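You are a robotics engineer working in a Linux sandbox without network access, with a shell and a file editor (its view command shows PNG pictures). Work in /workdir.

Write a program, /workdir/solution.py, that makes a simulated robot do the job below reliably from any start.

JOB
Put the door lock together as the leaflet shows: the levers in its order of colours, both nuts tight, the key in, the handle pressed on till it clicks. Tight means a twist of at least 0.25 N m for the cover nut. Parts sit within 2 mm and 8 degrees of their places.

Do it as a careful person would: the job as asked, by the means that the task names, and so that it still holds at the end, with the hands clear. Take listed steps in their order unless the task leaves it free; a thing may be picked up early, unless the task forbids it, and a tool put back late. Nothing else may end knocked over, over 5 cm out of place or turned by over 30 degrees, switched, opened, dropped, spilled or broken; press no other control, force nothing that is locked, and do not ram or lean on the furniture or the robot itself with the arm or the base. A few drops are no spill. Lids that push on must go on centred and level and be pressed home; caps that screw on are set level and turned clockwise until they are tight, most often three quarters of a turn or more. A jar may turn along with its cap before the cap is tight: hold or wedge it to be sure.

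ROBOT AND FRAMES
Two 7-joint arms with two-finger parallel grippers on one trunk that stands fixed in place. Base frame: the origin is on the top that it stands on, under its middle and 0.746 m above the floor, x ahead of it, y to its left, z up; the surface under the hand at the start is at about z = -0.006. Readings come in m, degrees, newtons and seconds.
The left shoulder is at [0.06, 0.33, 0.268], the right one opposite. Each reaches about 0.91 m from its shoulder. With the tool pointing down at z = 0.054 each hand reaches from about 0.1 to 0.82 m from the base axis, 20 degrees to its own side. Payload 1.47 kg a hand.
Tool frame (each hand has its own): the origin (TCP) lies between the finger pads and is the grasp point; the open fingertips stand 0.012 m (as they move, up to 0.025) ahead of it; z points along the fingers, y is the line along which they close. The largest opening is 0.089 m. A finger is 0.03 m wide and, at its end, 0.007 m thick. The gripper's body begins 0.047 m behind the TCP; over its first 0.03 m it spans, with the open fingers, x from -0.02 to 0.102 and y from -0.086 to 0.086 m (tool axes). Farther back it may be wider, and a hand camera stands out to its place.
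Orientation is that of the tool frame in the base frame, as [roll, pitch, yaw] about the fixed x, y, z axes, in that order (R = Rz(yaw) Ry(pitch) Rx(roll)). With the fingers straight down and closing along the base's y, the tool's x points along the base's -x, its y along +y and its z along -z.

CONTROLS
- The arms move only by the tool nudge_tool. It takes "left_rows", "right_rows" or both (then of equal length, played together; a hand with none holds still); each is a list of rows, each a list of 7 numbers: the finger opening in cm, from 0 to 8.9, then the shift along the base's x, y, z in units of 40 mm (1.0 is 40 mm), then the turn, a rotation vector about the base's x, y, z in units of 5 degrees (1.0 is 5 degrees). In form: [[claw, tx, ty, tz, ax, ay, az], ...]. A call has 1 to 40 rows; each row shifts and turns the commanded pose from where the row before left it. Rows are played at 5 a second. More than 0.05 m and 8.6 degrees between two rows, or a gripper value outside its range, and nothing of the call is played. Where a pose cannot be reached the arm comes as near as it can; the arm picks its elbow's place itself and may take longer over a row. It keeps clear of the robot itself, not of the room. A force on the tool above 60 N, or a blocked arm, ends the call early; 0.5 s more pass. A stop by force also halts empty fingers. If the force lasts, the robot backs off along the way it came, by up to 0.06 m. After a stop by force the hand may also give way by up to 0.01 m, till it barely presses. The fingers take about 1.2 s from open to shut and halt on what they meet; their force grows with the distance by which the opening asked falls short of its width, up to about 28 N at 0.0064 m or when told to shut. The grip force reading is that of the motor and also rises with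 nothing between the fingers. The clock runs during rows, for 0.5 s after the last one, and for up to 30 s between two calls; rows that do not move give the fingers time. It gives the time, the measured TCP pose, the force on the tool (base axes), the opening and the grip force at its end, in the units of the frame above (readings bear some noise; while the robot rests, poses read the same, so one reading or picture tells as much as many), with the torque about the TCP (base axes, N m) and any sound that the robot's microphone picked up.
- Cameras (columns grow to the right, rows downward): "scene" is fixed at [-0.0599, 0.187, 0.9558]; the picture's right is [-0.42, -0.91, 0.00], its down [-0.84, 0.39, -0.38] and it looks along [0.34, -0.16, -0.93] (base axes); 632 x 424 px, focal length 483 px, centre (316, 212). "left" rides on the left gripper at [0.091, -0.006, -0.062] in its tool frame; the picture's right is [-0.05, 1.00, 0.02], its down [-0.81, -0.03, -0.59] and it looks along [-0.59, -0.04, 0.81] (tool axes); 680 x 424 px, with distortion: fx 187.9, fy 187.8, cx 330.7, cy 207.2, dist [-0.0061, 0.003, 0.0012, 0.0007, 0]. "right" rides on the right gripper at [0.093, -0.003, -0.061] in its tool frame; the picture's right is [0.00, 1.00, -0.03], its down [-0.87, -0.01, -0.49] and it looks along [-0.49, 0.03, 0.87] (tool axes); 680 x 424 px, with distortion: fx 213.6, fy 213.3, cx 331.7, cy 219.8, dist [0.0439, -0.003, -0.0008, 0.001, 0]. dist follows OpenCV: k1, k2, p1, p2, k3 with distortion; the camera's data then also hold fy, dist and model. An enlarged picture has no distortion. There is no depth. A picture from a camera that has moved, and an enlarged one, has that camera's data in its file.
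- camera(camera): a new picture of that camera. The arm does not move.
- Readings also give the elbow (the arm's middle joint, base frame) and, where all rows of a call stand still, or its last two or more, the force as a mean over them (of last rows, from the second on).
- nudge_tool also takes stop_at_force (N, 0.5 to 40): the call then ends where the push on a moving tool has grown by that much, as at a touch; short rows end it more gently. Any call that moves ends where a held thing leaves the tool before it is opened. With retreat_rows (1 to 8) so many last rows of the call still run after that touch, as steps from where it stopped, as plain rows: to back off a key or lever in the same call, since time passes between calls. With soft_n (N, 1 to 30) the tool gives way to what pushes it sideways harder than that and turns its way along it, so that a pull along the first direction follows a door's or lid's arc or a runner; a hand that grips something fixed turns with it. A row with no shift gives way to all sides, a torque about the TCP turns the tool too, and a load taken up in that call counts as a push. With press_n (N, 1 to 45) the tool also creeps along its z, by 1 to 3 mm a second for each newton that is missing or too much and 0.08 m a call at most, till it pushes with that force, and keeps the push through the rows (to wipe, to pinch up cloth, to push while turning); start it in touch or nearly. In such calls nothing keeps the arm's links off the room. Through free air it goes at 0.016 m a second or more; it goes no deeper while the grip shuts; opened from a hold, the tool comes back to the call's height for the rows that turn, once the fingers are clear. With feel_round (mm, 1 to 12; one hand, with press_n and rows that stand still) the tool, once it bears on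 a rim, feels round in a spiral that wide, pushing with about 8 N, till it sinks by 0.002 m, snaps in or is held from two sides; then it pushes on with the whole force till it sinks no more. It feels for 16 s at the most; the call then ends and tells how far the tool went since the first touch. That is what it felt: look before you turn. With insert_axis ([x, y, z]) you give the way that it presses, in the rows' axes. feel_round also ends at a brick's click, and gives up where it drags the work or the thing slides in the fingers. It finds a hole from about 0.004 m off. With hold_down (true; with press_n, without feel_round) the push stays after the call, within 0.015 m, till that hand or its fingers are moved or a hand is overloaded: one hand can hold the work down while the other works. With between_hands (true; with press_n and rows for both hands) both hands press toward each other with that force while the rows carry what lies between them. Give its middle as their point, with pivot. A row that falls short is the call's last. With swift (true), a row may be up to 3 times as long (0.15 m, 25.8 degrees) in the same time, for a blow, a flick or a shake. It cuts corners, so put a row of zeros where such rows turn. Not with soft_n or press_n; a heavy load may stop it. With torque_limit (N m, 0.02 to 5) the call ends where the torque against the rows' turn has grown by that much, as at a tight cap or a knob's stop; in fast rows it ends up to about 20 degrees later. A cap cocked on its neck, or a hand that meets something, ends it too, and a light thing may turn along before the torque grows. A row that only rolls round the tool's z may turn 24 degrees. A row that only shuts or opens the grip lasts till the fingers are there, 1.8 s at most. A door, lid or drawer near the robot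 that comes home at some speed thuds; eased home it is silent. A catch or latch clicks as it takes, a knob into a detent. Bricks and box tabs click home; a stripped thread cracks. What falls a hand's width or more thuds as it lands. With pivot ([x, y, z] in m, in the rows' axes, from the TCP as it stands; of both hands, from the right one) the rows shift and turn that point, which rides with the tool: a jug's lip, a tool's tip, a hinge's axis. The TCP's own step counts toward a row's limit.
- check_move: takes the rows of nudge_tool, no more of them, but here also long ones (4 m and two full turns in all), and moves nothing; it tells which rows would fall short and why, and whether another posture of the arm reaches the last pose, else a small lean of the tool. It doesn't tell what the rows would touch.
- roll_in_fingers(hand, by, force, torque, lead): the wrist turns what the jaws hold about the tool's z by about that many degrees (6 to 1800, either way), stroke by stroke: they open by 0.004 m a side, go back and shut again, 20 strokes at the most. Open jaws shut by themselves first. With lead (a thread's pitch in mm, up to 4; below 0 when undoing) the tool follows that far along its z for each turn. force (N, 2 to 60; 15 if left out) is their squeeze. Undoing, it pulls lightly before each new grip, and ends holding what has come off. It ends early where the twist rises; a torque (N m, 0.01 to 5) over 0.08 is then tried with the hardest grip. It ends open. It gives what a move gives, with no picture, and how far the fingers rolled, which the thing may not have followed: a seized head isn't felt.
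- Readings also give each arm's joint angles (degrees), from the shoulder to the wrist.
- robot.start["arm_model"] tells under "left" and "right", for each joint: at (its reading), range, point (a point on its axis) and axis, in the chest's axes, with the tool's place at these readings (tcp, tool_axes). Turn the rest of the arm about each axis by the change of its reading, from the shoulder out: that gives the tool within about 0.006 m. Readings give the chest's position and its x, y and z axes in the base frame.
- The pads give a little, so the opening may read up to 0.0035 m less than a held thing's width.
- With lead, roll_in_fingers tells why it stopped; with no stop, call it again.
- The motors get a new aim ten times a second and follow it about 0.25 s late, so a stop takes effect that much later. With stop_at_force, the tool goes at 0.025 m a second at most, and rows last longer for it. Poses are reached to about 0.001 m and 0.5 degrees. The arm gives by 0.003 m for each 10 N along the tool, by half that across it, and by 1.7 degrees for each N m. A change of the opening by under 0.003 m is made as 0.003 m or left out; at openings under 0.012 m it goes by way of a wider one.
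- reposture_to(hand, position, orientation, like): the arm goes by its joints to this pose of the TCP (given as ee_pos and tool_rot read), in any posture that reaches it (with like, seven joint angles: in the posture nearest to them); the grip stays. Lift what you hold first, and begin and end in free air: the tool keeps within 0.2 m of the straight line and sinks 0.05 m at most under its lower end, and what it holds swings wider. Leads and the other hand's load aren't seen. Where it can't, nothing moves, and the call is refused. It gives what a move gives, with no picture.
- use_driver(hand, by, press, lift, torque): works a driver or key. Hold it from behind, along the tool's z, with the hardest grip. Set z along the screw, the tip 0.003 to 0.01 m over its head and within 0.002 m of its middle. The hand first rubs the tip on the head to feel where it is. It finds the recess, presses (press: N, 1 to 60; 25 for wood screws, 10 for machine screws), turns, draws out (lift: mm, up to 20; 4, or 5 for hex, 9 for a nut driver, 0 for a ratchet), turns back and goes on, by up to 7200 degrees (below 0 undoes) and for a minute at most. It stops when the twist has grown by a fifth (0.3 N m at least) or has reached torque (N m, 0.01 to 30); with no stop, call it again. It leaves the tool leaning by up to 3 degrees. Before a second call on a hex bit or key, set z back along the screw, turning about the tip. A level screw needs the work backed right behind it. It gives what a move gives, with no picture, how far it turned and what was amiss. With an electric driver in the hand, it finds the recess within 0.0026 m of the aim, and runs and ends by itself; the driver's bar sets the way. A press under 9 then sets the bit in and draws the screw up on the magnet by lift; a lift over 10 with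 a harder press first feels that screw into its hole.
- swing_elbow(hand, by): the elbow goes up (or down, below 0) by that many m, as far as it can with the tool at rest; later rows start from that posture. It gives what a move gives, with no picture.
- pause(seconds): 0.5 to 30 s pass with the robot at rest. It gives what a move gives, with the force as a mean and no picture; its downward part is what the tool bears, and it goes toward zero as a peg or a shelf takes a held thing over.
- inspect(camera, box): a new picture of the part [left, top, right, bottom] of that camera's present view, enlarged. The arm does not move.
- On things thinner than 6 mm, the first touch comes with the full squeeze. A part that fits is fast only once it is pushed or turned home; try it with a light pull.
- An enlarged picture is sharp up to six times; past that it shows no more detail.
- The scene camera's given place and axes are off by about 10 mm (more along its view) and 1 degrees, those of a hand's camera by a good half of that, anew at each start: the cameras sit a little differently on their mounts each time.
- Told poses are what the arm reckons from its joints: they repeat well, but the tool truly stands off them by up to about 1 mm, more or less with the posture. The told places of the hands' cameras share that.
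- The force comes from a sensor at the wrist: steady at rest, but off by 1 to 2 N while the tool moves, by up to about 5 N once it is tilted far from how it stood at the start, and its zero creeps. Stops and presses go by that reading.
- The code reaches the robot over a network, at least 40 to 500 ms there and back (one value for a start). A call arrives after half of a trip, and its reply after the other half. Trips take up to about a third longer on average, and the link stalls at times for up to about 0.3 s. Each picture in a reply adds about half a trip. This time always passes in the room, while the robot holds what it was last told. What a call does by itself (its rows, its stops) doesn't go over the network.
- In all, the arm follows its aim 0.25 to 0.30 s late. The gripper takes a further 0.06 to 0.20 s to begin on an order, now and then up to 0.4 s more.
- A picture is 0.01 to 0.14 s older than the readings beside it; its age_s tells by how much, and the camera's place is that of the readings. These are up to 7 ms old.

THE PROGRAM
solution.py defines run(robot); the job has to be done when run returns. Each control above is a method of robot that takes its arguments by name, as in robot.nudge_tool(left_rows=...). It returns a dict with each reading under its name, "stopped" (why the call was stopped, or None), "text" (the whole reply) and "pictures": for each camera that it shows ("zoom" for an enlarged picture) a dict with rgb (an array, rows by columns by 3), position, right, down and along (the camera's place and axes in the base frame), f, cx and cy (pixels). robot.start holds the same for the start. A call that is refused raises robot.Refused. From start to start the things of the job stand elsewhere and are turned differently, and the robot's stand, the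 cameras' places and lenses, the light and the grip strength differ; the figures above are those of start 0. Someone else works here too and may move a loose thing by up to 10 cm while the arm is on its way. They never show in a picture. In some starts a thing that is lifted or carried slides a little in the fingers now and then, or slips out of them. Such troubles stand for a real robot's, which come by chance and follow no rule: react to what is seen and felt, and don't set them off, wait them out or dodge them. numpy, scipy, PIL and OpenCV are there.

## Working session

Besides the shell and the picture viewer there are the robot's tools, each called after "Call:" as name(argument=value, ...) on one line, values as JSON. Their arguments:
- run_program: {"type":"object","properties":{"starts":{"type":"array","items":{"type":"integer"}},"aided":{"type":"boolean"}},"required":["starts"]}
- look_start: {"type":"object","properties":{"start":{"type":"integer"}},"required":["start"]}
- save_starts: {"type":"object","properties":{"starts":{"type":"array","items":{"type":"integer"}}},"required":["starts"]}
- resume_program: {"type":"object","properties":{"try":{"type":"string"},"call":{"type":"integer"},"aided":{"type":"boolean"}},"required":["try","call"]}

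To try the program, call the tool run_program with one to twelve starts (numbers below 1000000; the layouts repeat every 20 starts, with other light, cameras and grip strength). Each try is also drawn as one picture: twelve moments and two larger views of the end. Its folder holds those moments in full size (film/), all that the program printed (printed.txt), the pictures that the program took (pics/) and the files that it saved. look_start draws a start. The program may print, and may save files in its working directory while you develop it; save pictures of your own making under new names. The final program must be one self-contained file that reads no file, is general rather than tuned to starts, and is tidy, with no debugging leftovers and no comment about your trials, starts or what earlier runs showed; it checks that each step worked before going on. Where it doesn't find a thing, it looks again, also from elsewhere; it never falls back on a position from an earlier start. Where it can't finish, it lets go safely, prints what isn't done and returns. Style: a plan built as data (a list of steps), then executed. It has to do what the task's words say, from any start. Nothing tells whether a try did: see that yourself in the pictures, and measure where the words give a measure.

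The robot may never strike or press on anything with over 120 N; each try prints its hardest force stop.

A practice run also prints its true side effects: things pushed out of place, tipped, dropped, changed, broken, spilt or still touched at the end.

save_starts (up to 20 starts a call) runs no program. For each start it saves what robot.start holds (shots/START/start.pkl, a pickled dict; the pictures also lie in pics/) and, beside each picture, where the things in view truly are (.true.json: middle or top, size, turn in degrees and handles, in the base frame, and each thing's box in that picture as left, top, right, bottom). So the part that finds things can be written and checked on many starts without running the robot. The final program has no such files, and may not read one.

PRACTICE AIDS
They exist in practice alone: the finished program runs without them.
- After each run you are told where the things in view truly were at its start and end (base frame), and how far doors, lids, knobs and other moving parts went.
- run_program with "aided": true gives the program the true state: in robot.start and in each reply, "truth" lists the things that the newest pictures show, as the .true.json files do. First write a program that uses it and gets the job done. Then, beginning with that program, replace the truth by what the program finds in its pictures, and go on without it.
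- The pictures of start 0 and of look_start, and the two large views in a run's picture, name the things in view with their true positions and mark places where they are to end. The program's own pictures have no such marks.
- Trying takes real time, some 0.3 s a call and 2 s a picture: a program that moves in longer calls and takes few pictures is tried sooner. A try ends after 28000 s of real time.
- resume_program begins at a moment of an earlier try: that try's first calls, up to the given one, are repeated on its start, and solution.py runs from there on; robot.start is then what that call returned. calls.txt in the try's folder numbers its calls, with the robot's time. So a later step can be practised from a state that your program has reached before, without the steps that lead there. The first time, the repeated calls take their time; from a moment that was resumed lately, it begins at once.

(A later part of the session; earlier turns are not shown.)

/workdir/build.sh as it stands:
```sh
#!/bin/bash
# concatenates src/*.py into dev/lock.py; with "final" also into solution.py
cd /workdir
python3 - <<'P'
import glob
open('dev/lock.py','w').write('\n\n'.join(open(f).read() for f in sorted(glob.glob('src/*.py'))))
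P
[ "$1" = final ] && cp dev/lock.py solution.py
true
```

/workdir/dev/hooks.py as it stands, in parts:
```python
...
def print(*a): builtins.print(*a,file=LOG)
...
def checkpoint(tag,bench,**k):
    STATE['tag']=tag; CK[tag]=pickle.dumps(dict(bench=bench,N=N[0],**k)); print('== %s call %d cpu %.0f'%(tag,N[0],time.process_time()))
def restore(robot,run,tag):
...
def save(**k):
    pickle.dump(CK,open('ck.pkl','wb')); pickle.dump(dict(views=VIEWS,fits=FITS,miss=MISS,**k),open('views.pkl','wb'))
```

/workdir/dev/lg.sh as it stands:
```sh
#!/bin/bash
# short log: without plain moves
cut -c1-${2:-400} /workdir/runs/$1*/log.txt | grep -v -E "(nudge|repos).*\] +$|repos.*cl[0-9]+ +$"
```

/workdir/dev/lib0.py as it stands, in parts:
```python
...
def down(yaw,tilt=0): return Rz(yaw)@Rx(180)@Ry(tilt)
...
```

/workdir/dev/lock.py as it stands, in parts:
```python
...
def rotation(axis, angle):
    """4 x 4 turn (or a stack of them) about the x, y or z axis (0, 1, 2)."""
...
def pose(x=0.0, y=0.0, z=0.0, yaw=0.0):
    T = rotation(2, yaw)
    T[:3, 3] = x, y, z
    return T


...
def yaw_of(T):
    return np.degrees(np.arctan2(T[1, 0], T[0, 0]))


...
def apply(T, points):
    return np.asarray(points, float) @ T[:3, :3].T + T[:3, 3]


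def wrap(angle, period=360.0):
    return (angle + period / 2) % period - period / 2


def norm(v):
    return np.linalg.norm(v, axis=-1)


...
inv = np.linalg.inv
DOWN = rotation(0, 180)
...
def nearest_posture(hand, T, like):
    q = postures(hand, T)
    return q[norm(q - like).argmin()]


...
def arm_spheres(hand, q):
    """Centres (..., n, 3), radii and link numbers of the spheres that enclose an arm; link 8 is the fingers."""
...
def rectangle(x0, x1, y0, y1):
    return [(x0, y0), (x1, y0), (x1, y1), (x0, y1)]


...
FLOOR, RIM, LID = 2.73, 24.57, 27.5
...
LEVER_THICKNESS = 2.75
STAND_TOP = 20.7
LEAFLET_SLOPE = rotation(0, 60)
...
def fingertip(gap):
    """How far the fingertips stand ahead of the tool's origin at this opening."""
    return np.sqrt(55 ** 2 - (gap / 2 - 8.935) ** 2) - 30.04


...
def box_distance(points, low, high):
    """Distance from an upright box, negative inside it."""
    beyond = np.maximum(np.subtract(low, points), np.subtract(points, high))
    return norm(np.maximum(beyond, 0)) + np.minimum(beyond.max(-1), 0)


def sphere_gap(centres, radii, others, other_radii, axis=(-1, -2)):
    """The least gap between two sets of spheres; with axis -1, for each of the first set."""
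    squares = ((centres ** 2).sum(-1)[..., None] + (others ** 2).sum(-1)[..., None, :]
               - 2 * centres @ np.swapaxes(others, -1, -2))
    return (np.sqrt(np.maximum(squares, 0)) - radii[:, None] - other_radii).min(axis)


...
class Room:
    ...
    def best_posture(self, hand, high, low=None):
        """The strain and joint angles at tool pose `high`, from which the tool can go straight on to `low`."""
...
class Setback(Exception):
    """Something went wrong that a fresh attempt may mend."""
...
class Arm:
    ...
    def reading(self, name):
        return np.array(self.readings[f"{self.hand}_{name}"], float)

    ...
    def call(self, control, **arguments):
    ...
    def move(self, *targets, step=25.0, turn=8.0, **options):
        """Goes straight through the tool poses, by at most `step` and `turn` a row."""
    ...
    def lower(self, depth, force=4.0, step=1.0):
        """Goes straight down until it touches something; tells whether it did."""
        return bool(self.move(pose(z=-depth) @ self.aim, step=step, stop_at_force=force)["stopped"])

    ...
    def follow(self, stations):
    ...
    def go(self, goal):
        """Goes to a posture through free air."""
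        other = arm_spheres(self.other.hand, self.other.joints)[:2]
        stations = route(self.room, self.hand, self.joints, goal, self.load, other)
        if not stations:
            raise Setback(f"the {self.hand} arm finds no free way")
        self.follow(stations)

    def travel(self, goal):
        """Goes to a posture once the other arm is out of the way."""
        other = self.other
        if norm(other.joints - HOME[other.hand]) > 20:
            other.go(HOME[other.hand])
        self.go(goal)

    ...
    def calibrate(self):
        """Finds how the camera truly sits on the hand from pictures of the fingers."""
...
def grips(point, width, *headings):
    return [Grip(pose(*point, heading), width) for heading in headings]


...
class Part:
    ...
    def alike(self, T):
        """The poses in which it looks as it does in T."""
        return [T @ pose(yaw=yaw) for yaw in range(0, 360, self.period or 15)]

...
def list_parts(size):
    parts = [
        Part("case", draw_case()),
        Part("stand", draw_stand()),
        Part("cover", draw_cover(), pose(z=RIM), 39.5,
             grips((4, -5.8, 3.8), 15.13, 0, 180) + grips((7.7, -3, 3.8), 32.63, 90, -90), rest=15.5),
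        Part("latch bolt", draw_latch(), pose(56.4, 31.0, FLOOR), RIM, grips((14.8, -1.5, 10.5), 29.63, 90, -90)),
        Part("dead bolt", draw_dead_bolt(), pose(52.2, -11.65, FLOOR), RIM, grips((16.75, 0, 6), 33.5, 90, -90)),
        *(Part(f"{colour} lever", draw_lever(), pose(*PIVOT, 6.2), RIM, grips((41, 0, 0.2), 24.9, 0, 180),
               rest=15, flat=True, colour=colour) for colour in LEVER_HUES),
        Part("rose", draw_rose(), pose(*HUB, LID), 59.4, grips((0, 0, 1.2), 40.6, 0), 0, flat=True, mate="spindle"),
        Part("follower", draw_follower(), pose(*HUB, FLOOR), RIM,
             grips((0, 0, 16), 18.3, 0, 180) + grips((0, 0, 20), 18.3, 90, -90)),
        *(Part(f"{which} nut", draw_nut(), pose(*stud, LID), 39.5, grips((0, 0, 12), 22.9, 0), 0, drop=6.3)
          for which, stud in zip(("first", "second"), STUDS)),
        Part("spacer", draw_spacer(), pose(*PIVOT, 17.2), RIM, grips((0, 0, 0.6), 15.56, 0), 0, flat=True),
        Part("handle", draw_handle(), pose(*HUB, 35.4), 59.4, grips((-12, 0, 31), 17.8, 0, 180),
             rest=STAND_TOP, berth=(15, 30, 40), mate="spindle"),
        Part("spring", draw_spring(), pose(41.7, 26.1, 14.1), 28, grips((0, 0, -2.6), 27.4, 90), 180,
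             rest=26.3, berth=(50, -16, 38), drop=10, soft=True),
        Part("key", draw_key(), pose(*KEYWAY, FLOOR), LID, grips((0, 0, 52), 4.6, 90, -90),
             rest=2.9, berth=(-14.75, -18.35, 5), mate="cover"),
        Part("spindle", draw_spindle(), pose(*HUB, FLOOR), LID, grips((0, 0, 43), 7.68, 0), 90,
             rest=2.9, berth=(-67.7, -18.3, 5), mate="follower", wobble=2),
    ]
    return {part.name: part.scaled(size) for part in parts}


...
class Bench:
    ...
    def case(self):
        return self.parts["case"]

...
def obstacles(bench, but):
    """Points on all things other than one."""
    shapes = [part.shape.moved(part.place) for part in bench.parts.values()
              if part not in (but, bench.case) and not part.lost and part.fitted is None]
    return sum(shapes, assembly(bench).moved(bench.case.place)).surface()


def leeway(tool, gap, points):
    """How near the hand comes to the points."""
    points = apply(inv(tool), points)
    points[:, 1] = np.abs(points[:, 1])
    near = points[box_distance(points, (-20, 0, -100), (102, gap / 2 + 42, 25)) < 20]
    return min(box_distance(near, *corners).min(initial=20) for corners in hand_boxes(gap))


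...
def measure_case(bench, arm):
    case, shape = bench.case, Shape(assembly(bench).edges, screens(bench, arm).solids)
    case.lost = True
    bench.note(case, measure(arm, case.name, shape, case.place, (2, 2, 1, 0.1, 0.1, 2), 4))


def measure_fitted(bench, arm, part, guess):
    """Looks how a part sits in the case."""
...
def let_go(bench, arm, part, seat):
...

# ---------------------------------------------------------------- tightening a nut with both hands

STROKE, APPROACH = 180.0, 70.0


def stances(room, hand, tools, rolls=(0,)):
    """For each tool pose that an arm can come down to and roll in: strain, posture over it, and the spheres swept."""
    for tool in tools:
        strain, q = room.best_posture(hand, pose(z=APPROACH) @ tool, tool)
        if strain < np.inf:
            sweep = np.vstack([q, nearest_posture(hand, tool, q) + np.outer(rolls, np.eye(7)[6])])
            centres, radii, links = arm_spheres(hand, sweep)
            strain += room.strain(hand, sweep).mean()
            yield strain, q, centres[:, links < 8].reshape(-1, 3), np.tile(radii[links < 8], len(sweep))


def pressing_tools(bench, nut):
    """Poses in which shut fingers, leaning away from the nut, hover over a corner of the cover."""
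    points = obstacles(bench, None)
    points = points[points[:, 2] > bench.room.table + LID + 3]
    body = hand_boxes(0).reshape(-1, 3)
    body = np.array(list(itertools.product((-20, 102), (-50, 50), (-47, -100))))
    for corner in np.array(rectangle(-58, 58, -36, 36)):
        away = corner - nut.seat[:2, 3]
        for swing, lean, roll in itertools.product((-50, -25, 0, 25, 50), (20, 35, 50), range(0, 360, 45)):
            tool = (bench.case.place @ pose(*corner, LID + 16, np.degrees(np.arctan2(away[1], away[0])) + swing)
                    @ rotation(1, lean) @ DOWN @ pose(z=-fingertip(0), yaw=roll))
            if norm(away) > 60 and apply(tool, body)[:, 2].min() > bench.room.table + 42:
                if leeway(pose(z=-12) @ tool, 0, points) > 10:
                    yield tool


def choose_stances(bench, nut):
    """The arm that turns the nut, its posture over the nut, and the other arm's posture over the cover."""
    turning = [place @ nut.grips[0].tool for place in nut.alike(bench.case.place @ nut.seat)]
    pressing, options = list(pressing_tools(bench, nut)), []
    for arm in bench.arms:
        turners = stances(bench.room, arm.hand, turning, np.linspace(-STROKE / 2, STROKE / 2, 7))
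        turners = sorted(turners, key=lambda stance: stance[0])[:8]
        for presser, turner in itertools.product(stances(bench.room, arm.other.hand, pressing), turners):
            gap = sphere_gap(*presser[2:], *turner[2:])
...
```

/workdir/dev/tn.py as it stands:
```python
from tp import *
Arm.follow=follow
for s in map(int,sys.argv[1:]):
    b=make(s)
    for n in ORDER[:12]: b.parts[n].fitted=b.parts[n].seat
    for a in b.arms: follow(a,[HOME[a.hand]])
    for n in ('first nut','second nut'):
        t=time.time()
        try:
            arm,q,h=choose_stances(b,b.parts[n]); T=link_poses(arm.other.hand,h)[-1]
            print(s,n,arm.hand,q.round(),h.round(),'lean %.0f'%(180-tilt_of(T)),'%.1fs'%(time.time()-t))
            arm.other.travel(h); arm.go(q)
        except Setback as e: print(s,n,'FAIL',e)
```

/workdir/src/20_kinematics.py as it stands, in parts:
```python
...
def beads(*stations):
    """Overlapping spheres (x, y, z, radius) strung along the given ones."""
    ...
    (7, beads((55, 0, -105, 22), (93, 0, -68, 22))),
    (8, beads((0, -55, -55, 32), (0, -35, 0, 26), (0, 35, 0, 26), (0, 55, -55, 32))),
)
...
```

```bash
cd /workdir && export OMP_NUM_THREADS=1
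python3 - <<'E'
s=open('src/60_parts.py').read()
s=s.replace("pose(*stud, LID), 39.5, grips((0, 0, 12), 22.9, 0), 0, drop=6.3)","pose(*stud, LID + THREAD), 39.5, grips((0, 0, 12), 22.9, 0), 0)")
open('src/60_parts.py','w').write(s)
s=open('src/35_drawings.py').read()
s=s.replace("STAND_TOP = ","THREAD, PITCH = 6.3, 1.0\nSTAND_TOP = ")
open('src/35_drawings.py','w').write(s)
open('src/75_nuts.py','w').write('''# ---------------------------------------------------------------- tightening a nut with both hands

@dataclass
class Stance:
    """An arm at work: its tool's pose, the posture from which it comes in, how far it rolls, and the room it takes."""
    arm: Arm
    tool: np.ndarray
    outside: np.ndarray
    stroke: float
    strain: float
    spheres: tuple


def stances(bench, arm, tools, stroke=0.0):
    """The stances for those of the tool poses that the arm can get to and roll in, easiest first."""
    found = []
    for tool in tools:
        strain, outside = bench.room.best_posture(arm.hand, pose(z=30) @ tool @ pose(z=-45), tool)
        if strain < np.inf:
            sweep = nearest_posture(arm.hand, tool, outside) + np.outer(np.arange(0, stroke + 1, 30) - stroke / 2, np.eye(7)[6])
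            centres, radii, links = arm_spheres(arm.hand, sweep)
            spheres = centres[:, links < 8].reshape(-1, 3), np.tile(radii[links < 8], len(sweep))
            found.append(Stance(arm, tool, outside, stroke, strain + bench.room.strain(arm.hand, sweep).mean(), spheres))
    return sorted(found, key=lambda stance: stance.strain)


def pressing_tools(bench, nut):
    """Poses in which shut fingers, leaning away from the nut, hover over a corner of the cover."""
    points = obstacles(bench, None)
    points = points[points[:, 2] > bench.room.table + LID + 3]
    body = list(itertools.product((-20, 102), (-50, 50), (-47, -100)))
    for corner in np.array(rectangle(-58, 58, -36, 36)):
        away = corner - nut.seat[:2, 3]
        for swing, lean, roll in itertools.product((-50, -25, 0, 25, 50), (20, 35, 50), range(0, 360, 45)):
            tool = (bench.case.place @ pose(*corner, LID + 16, np.degrees(np.arctan2(away[1], away[0])) + swing)
                    @ rotation(1, lean) @ DOWN @ pose(z=-fingertip(0), yaw=roll))
            if norm(away) > 60 and apply(tool, body)[:, 2].min() > bench.room.table + 42:
                if leeway(pose(z=-12) @ tool, 0, points) > 10:
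                    yield tool


def choose_stances(bench, nut):
    """The stances of the arm that turns the nut and of the one that holds the lock down."""
    home = bench.case.place @ pose(z=-THREAD) @ nut.seat
    turning, pressing = [T @ nut.grips[0].tool for T in nut.alike(home)], list(pressing_tools(bench, nut))
    options = [(np.inf, None, None, 0)]
    for arm in bench.arms:
        turners = [stance for stroke in (180, 120, 60) for stance in stances(bench, arm, turning, stroke)[:10]]
        for turner, holder in itertools.product(turners, stances(bench, arm.other, pressing)[:60]):
            gap = sphere_gap(*turner.spheres, *holder.spheres)
            if gap > 12:
                options.append((turner.strain + holder.strain + 30 * np.exp(-gap / 15) + 400 / turner.stroke, turner, holder, gap))
    cost, turner, holder, gap = min(options, key=lambda option: option[0])
    print("stances", len(pressing), len(options), cost, gap)
    if cost == np.inf:
        raise Setback(f"there is no room for both hands at the {nut.name}")
    return turner, holder


def hold_down(stance):
    arm = stance.arm
    arm.grip(0)
    arm.go(stance.outside)
    arm.move(pose(z=15) @ stance.tool, stance.tool, step=12)
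    if not arm.lower(20, 4, 1.5):
        raise Setback("the cover is not under the fingers")
    arm.lower(8, 15, 0.7)


def tighten(bench, nut):
    turner, holder = choose_stances(bench, nut)
    arm, grip = turner.arm, nut.grips[0]
    heading = yaw_of(inv(bench.case.place) @ turner.tool)
    arm.travel(turner.outside)
    arm.calibrate()
    arm.grip(grip.width + 7)
    for height in (20, -THREAD):
        measure_case(bench, arm)
        measure_fitted(bench, arm, nut, nut.fitted)
        arm.move(bench.case.place @ pose(*nut.fitted[:2, 3], nut.seat[2, 3] + height, heading) @ grip.tool, step=12)
    hold_down(holder)
    arm.roll(-turner.stroke / 2)
    for k in range(int(9 * 360 / turner.stroke)):
        arm.grip(0)
        stopped = arm.roll(turner.stroke, torque_limit=0.2)
        print(arm.joints, arm.reading("wrist_torque"), holder.arm.reading("ft_force"))
        if stopped:
            return arm
        arm.grip(grip.width + 7)
        arm.roll(-turner.stroke)
        measure_case(bench, arm)
        measure_fitted(bench, arm, nut, pose(z=-PITCH * turner.stroke / 360) @ nut.fitted)
        print("nut", nut.fitted[2, 3] - LID * bench.size, (inv(arm.tool) @ bench.case.place @ nut.fitted)[:3, 3])
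''')
s=open('dev/tn.py').read()
s=s.replace("arm,q,h=choose_stances(b,b.parts[n]);","A,B=choose_stances(b,b.parts[n]);arm,q,h=A.arm,A.outside,B.outside;").replace("arm.other.travel(h); arm.go(q)","arm.travel(q);follow(arm,[nearest_posture(arm.hand,A.tool,q)]); arm.other.go(h)").replace("print(s,n,arm.hand,q.round(),h.round(),","print(s,n[0],arm.hand[0],A.stroke,'q6',q[5].round(),h[5].round(),")
open('dev/tn.py','w').write(s)
E
./build.sh; cd dev
(python3 tn.py $(seq 20 29) > o1.txt 2>&1 &  python3 tn.py $(seq 30 39) > o2.txt 2>&1; wait); cat o1.txt o2.txt | awk '/^stances/{printf "c%.0f gap%.0f | ",$4,$5; next}1' | paste - -
cat > ../solution.py <<'E'
import sys; sys.path.insert(0,'/workdir/dev')
import hooks
from lock import *
from hooks import both as print
def run(robot):
    try:
        D=hooks.restore(robot,'017','on stud'); b=D['bench']; order=D['order']
        p=b.parts['first nut']; arm=b.arms[0]
        let_go(b,arm,p,p.seat)
        hooks.checkpoint('tighten',b,order=order)
        arm=tighten(b,p)
        hooks.checkpoint('snug',b,order=order)
        for lim in (.2,.25,.3,.35,.4,.5,.6,.8,1):
            arm.grip(30); arm.grip(0)
            y0,t0=yaw_of(b.case.place),yaw_of(arm.tool)
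            s=arm.roll(20,1,torque_limit=lim)
            tq=arm.reading('wrist_torque');F=arm.reading('ft_force'); arm.call('pause',seconds=1)
            measure_case(b,arm)
            print('EXP',lim,s,'tool %.1f case %.1f'%(wrap(yaw_of(arm.tool)-t0),wrap(yaw_of(b.case.place)-y0)),tq,arm.reading('wrist_torque'),F,[t['yaw'] for t in arm.readings['truth'] if 'nut' in t['name']])
            if not s: break
    finally: hooks.save()
E
```

```text
c8 gap30 | 20 f r 180 q6 45.0 88.0 lean 35 5.9s	c9 gap25 | 20 s l 180 q6 47.0 89.0 lean 35 6.5s
c21 gap15 | 21 f l 60 q6 45.0 62.0 lean 35 5.1s	21 first nut FAIL the right arm finds no free way
c5 gap42 | 21 s l 180 q6 45.0 66.0 lean 20 6.0s	c16 gap33 | 22 f r 120 q6 56.0 -22.0 lean 50 3.3s
c13 gap85 | 22 s r 180 q6 -68.0 38.0 lean 35 5.3s	c0 gap0 | 23 first nut FAIL there is no room for both hands at the first nut
c4 gap51 | 23 s l 180 q6 47.0 66.0 lean 20 6.3s	c19 gap20 | 24 f l 60 q6 46.0 49.0 lean 35 5.0s
24 first nut FAIL the right arm finds no free way	c9 gap39 | 24 s r 180 q6 51.0 68.0 lean 35 6.5s
c20 gap14 | 25 f l 60 q6 45.0 71.0 lean 35 5.1s	25 first nut FAIL the right arm finds no free way
c7 gap63 | 25 s r 120 q6 45.0 80.0 lean 35 6.5s	c14 gap18 | 26 f r 120 q6 45.0 89.0 lean 35 5.4s
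c9 gap59 | 26 s r 120 q6 60.0 68.0 lean 35 8.4s	c12 gap38 | 27 f l 60 q6 72.0 71.0 lean 35 5.2s
c15 gap60 | 27 s r 180 q6 -66.0 -0.0 lean 35 6.2s	c13 gap39 | 28 f l 60 q6 61.0 73.0 lean 35 4.3s
c21 gap47 | 28 s r 120 q6 -64.0 26.0 lean 20 8.0s	c20 gap15 | 29 f l 60 q6 47.0 64.0 lean 35 5.4s
29 first nut FAIL the right arm finds no free way	c6 gap55 | 29 s r 120 q6 47.0 78.0 lean 35 6.5s
c0 gap0 | 30 first nut FAIL there is no room for both hands at the first nut	c4 gap51 | 30 s l 180 q6 46.0 66.0 lean 20 6.8s
c13 gap32 | 31 f l 60 q6 68.0 97.0 lean 50 3.9s	c7 gap71 | 31 s r 180 q6 53.0 36.0 lean 20 6.1s
c23 gap14 | 32 f l 60 q6 47.0 46.0 lean 20 4.7s	32 first nut FAIL the right arm finds no free way
c7 gap66 | 32 s r 120 q6 47.0 77.0 lean 35 5.7s	c17 gap20 | 33 f l 60 q6 46.0 42.0 lean 20 4.8s
c6 gap39 | 33 s r 180 q6 47.0 72.0 lean 35 5.7s	c15 gap25 | 34 f r 60 q6 45.0 89.0 lean 35 5.3s
c9 gap59 | 34 s r 120 q6 49.0 43.0 lean 20 6.9s	c14 gap26 | 35 f l 180 q6 51.0 59.0 lean 35 5.3s
35 first nut FAIL the right arm finds no free way	c5 gap40 | 35 s l 180 q6 47.0 94.0 lean 35 7.2s
c14 gap35 | 36 f l 60 q6 70.0 83.0 lean 50 3.9s	c15 gap59 | 36 s r 180 q6 -64.0 -2.0 lean 35 6.3s
c17 gap23 | 37 f l 60 q6 46.0 85.0 lean 50 5.9s	37 first nut FAIL the right arm finds no free way
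c8 gap29 | 37 s l 180 q6 46.0 68.0 lean 20 7.1s	c12 gap23 | 38 f r 180 q6 47.0 99.0 lean 50 6.2s
c7 gap63 | 38 s l 120 q6 47.0 89.0 lean 35 9.2s	c20 gap15 | 39 f l 60 q6 46.0 68.0 lean 35 5.8s
39 first nut FAIL the right arm finds no free way	c6 gap65 | 39 s r 120 q6 46.0 78.0 lean 35 6.2s
```

Call:
resume_program(try="017_start31", call=386, aided=true)

```text
start 31: the program crashed; ended at 600 s after 15 calls; force stops 0; side effects: none; picture: runs/020_start31/film.png
truly, at the start (base frame, m): lock case middle [0.33, -0.294, 0.019], turned -68.0 degrees; red lock lever middle [0.312, -0.144, 0.016], turned 126.0 degrees; yellow lock lever middle [0.354, -0.117, 0.016], turned 121.0 degrees; green lock lever middle [0.458, -0.074, 0.016], turned -87.0 degrees; blue lock lever middle [0.408, -0.097, 0.016], turned 124.0 degrees; latch bolt middle [0.448, -0.26, 0.009], turned -88.0 degrees; dead bolt middle [0.531, -0.261, 0.009], turned -72.0 degrees; brass follower middle [0.484, -0.002, 0.012], turned -71.0 degrees; nylon spacer middle [0.294, 0.033, 0.002], turned -82.0 degrees; handle rose middle [0.371, -0.021, 0.003], turned -114.0 degrees; lock cover middle [0.378, -0.527, 0.022], turned 106.0 degrees; square spindle middle [0.476, -0.432, 0.031], turned -174.0 degrees; door key middle [0.485, -0.484, 0.039], turned -79.0 degrees; coil spring middle [0.485, -0.564, 0.026], turned 120.0 degrees; cover nut middle [0.541, -0.009, 0.009], turned 118.0 degrees; cover nut middle [0.258, -0.017, 0.009], turned 62.0 degrees
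truly, at the end (base frame, m): lock case middle [0.331, -0.293, 0.019], turned -68.0 degrees; latch bolt middle [0.363, -0.293, 0.012], turned -69.0 degrees; dead bolt middle [0.333, -0.327, 0.012], turned -68.0 degrees; brass follower middle [0.327, -0.242, 0.015], turned -68.0 degrees; handle rose middle [0.371, -0.021, 0.003], turned -114.0 degrees; lock cover middle [0.331, -0.293, 0.03], turned -68.0 degrees; square spindle middle [0.476, -0.434, 0.031], turned -174.0 degrees; cover nut middle [0.346, -0.269, 0.042], turned 79.0 degrees; cover nut middle [0.258, -0.017, 0.009], turned 62.0 degrees; lever rest middle [0.382, -0.11, 0.007], turned -65.0 degrees; cover rest middle [0.358, -0.53, 0.008], turned -90.0 degrees; parts block middle [0.512, -0.495, 0.027], turned -79.0 degrees; door lock leaflet middle [0.681, -0.341, 0.138], turned -88.0 degrees
Traceback (most recent call last):
  File "solution.py", line 11, in run
    arm=tighten(b,p)
  File "/workdir/dev/lock.py", line 1507, in tighten
    hold_down(holder)
    ~~~~~~~~~^^^^^^^^
  File "/workdir/dev/lock.py", line 1489, in hold_down
    arm.go(stance.outside)
    ~~~~~~^^^^^^^^^^^^^^^^
  File "/workdir/dev/lock.py", line 918, in go
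    raise Setback(f"the {self.hand} arm finds no free way")
lock.Setback: the right arm finds no free way
```

```bash
cd /workdir && dev/lg.sh 020 230 | grep -v -E "fit.*nut|torque_limit': 0.2} $"
```

```text
      fit0 v0 case: 0.69 seen 459 [0.32 0.07 0.08] [-0.01 -0.02 -0.12] 
PRINT FITTED first nut [-0.13 -0.04  0.  ] [ 0.06 -0.01 -0.  ]
== tighten call 392 cpu 1
PRINT stances 183 220 12.98770893294127 31.617416743024776
      fit2 v2 case: 0.68 seen 461 [ 0.04 -0.08  0.01] [-0.01 -0.03 -0.  ] 
      fit4 v4 case: 0.69 seen 431 [-0.25  0.18  0.08] [-0.01 -0.05  0.04] 
```

```bash
cd /workdir && export OMP_NUM_THREADS=1 && python3 - <<'E'
s=open('src/20_kinematics.py').read()
s=s.replace("(8, beads((0, -55, -55, 32), (0, -35, 0, 26), (0, 35, 0, 26), (0, 55, -55, 32))),","(8, beads((0, -35, -45, 28), (0, -12, 0, 24), (0, 12, 0, 24), (0, 35, -45, 28))),")
open('src/20_kinematics.py','w').write(s)
s=open('src/75_nuts.py').read()
i,j=s.index('def pressing_tools'),s.index('def hold_down')
s=s[:i]+'''WEDGES = {"first nut": ((55, -62), (-84, -35)), "second nut": ((-55, 62), (-10, 62))}


def wedging_tools(bench, nut):
    """Poses in which shut fingers stand beside the case, in its way should it turn along with the nut."""
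    points = obstacles(bench, None)
    body = list(itertools.product((-20, 102), (-50, 50), (-47, -100)))
    for spot, swing, lean, roll in itertools.product(WEDGES[nut.name], (-50, 0, 50), (10, 25, 40), range(0, 360, 30)):
        away = np.degrees(np.arctan2(*(spot - nut.seat[:2, 3])[::-1]))
        tool = bench.case.place @ pose(*spot, 14, away + swing) @ rotation(1, lean) @ DOWN @ pose(z=-fingertip(0), yaw=roll)
        if apply(tool, body)[:, 2].min() > bench.room.table + 35 and leeway(tool, 0, points[box_distance(apply(inv(bench.case.place), points), (-74,-52,-1), (74,52,29)) > 0]) > 8:
            yield tool


def choose_stances(bench, nut):
    """The stances of the arm that turns the nut and of the one that keeps the lock from turning."""
    home = bench.case.place @ pose(z=-THREAD) @ nut.seat
    turning, pressing = [T @ nut.grips[0].tool for T in nut.alike(home)], list(wedging_tools(bench, nut))
    options = [(np.inf, None, None, 0)]
    for arm in bench.arms:
        for turner, holder in itertools.product(stances(bench, arm, turning, 90), stances(bench, arm.other, pressing)):
            gap = sphere_gap(*turner.spheres, *holder.spheres)
            if gap > 12:
                options.append((turner.strain + holder.strain + 30 * np.exp(-gap / 20), turner, holder, gap))
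    cost, turner, holder, gap = min(options, key=lambda option: option[0])
    print("stances", len(pressing), len(options), cost, gap)
    if cost == np.inf:
        raise Setback(f"there is no room for both hands at the {nut.name}")
    return turner, holder


'''+s[j:]
s=s.replace("pose(z=30) @ tool @ pose(z=-45)","pose(z=50) @ tool @ pose(z=-25)")
open('src/75_nuts.py','w').write(s)
E
./build.sh; cd dev
(python3 tn.py $(seq 20 29) > o1.txt 2>&1 &  python3 tn.py $(seq 30 39) > o2.txt 2>&1; wait); cat o1.txt o2.txt | awk '/^stances/{printf "n%d c%.0f gap%.0f | ",$3,$4,$5; next}1' | paste - -
```

```text
n129 c16 gap36 | 20 f l 90 q6 47.0 -48.0 lean 40 3.2s	n1965 c7 gap76 | 20 s r 90 q6 55.0 53.0 lean 25 4.6s
n372 c9 gap43 | 21 f r 90 q6 46.0 63.0 lean 40 3.0s	n3024 c3 gap99 | 21 s r 90 q6 45.0 57.0 lean 25 3.2s
n94 c15 gap37 | 22 f r 90 q6 56.0 20.0 lean 40 2.2s	n298 c11 gap72 | 22 s r 90 q6 -68.0 41.0 lean 25 2.4s
n351 c10 gap43 | 23 f r 90 q6 48.0 64.0 lean 40 2.6s	n3090 c3 gap69 | 23 s l 90 q6 46.0 63.0 lean 25 3.6s
n277 c12 gap34 | 24 f l 90 q6 46.0 41.0 lean 40 3.1s	n2212 c5 gap78 | 24 s r 90 q6 52.0 68.0 lean 25 3.4s
n263 c10 gap41 | 25 f r 90 q6 48.0 66.0 lean 40 2.8s	n2322 c4 gap76 | 25 s r 90 q6 45.0 69.0 lean 25 3.3s
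n281 c14 gap44 | 26 f r 90 q6 45.0 62.0 lean 40 3.2s	n2348 c5 gap61 | 26 s l 90 q6 47.0 85.0 lean 40 4.1s
n169 c17 gap35 | 27 f r 90 q6 79.0 -8.0 lean 40 2.3s	n1363 c12 gap98 | 27 s r 90 q6 -65.0 47.0 lean 25 3.1s
n1 c0 gap0 | 28 first nut FAIL there is no room for both hands at the first nut	n1 c0 gap0 | 28 second nut FAIL there is no room for both hands at the second nut
n263 c12 gap43 | 29 f r 90 q6 51.0 77.0 lean 40 2.7s	n2814 c3 gap77 | 29 s r 90 q6 47.0 67.0 lean 25 3.7s
n1 c0 gap0 | 30 first nut FAIL there is no room for both hands at the first nut	n1112 c2 gap73 | 30 s l 90 q6 46.0 66.0 lean 25 2.0s
n321 c10 gap63 | 31 f l 90 q6 68.0 60.0 lean 40 2.7s	n1720 c6 gap97 | 31 s r 90 q6 53.0 35.0 lean 25 3.2s
n1 c0 gap0 | 32 first nut FAIL there is no room for both hands at the first nut	n994 c4 gap60 | 32 s l 90 q6 47.0 61.0 lean 25 2.1s
n101 c11 gap53 | 33 f r 90 q6 53.0 51.0 lean 40 1.2s	n698 c2 gap78 | 33 s r 90 q6 47.0 68.0 lean 25 2.0s
n199 c10 gap43 | 34 f r 90 q6 45.0 36.0 lean 25 3.2s	n2049 c5 gap76 | 34 s r 90 q6 49.0 56.0 lean 25 4.0s
n275 c14 gap36 | 35 f l 90 q6 50.0 53.0 lean 40 3.1s	n2732 c5 gap77 | 35 s l 90 q6 47.0 78.0 lean 40 4.2s
n169 c18 gap28 | 36 f r 90 q6 82.0 14.0 lean 25 2.6s	n1489 c12 gap97 | 36 s r 90 q6 -63.0 44.0 lean 25 3.7s
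n331 c15 gap24 | 37 f l 90 q6 46.0 53.0 lean 40 2.7s	n2722 c4 gap49 | 37 s l 90 q6 46.0 66.0 lean 25 4.0s
n171 c18 gap31 | 38 f r 90 q6 47.0 -52.0 lean 40 2.6s	n2831 c5 gap54 | 38 s l 90 q6 47.0 60.0 lean 25 4.1s
n249 c13 gap30 | 39 f l 90 q6 46.0 49.0 lean 40 2.6s	n2307 c3 gap78 | 39 s r 90 q6 46.0 66.0 lean 25 3.2s
```

```bash
cd /workdir && export OMP_NUM_THREADS=1 && python3 - <<'E'
s=open('src/75_nuts.py').read()
i,j=s.index('WEDGES ='),s.index('def choose_stances')
s=s[:i]+'''def pressing_tools(bench, nut):
    """Poses in which shut fingers, leaning away from the nut, hover over a corner of the cover."""
    points = obstacles(bench, None)
    points = points[points[:, 2] > bench.room.table + LID + 3]
    body = list(itertools.product((-20, 102), (-45, 45), (-47, -100)))
    for corner in np.array(rectangle(-58, 58, -36, 36)):
        away = corner - nut.seat[:2, 3]
        for swing, lean, roll in itertools.product((-60, -30, 0, 30, 60), (20, 35, 50), range(0, 360, 30)):
            tool = (bench.case.place @ pose(*corner, LID + 16, np.degrees(np.arctan2(away[1], away[0])) + swing)
                    @ rotation(1, lean) @ DOWN @ pose(z=-fingertip(0), yaw=roll))
            if norm(away) > 60 and apply(tool, body)[:, 2].min() > bench.room.table + 42:
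                if leeway(pose(z=-12) @ tool, 0, points) > 10:
                    yield tool


'''+s[j:]
s=s.replace("wedging_tools","pressing_tools")
open('src/75_nuts.py','w').write(s)
E
./build.sh; cd dev
(python3 tn.py $(seq 20 29) > o1.txt 2>&1 &  python3 tn.py $(seq 30 39) > o2.txt 2>&1; wait); cat o1.txt o2.txt | awk '/^stances/{printf "n%d c%.0f gap%.0f | ",$3,$4,$5; next}1' | paste - -
```

```text
n932 c7 gap36 | 20 f r 90 q6 45.0 85.0 lean 35 7.5s	n4436 c6 gap35 | 20 s l 90 q6 47.0 82.0 lean 35 10.0s
n725 c13 gap38 | 21 f l 90 q6 45.0 -68.0 lean 50 6.6s	n6474 c2 gap75 | 21 s l 90 q6 45.0 72.0 lean 35 8.5s
n125 c14 gap37 | 22 f r 90 q6 56.0 -19.0 lean 50 4.1s	n2522 c10 gap93 | 22 s r 90 q6 -66.0 34.0 lean 35 6.8s
n772 c12 gap44 | 23 f l 90 q6 46.0 53.0 lean 35 6.9s	n6464 c2 gap74 | 23 s l 90 q6 46.0 73.0 lean 35 9.2s
n758 c11 gap31 | 24 f l 90 q6 46.0 83.0 lean 50 6.4s	n5374 c5 gap83 | 24 s r 90 q6 52.0 69.0 lean 35 8.6s
n764 c10 gap37 | 25 f l 90 q6 45.0 64.0 lean 50 6.3s	n5249 c3 gap81 | 25 s r 90 q6 45.0 74.0 lean 35 8.1s
n602 c11 gap34 | 26 f l 90 q6 46.0 80.0 lean 50 6.4s	n5256 c4 gap62 | 26 s l 90 q6 47.0 95.0 lean 50 9.3s
n589 c8 gap38 | 27 f l 90 q6 72.0 72.0 lean 35 4.7s	n3414 c12 gap97 | 27 s r 90 q6 -65.0 34.0 lean 35 8.1s
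n619 c9 gap39 | 28 f l 90 q6 61.0 72.0 lean 35 4.9s	n3327 c15 gap66 | 28 s r 90 q6 -64.0 36.0 lean 20 8.8s
n790 c12 gap28 | 29 f l 90 q6 47.0 63.0 lean 35 6.8s	n5944 c3 gap71 | 29 s r 90 q6 47.0 80.0 lean 35 8.5s
n730 c11 gap37 | 30 f l 90 q6 46.0 80.0 lean 50 8.0s	n7117 c2 gap87 | 30 s l 90 q6 46.0 79.0 lean 35 9.4s
n716 c7 gap39 | 31 f l 90 q6 68.0 88.0 lean 50 4.9s	n4065 c5 gap80 | 31 s r 90 q6 53.0 37.0 lean 20 8.2s
n647 c11 gap38 | 32 f l 90 q6 47.0 -46.0 lean 35 7.1s	n5335 c4 gap73 | 32 s r 90 q6 47.0 80.0 lean 35 8.5s
n827 c9 gap38 | 33 f l 90 q6 46.0 47.0 lean 35 6.4s	n4533 c2 gap72 | 33 s r 90 q6 47.0 81.0 lean 35 8.3s
n783 c8 gap39 | 34 f l 90 q6 46.0 74.0 lean 50 6.2s	n4908 c5 gap70 | 34 s r 90 q6 49.0 66.0 lean 35 10.5s
n705 c13 gap31 | 35 f l 90 q6 50.0 56.0 lean 35 6.5s	35 first nut FAIL the right arm finds no free way
n5845 c3 gap58 | 35 s l 90 q6 47.0 87.0 lean 35 9.7s	n409 c9 gap39 | 36 f l 90 q6 70.0 82.0 lean 50 4.5s
n3288 c12 gap94 | 36 s r 90 q6 -65.0 32.0 lean 35 11.3s	n766 c11 gap37 | 37 f l 90 q6 46.0 70.0 lean 50 7.0s
n5798 c3 gap53 | 37 s l 90 q6 46.0 77.0 lean 35 8.5s	n775 c11 gap28 | 38 f r 90 q6 47.0 95.0 lean 50 6.8s
n5292 c4 gap65 | 38 s l 90 q6 47.0 86.0 lean 35 8.4s	n900 c9 gap38 | 39 f l 90 q6 46.0 39.0 lean 35 7.7s
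n5413 c3 gap71 | 39 s r 90 q6 46.0 80.0 lean 35 8.4s	
```

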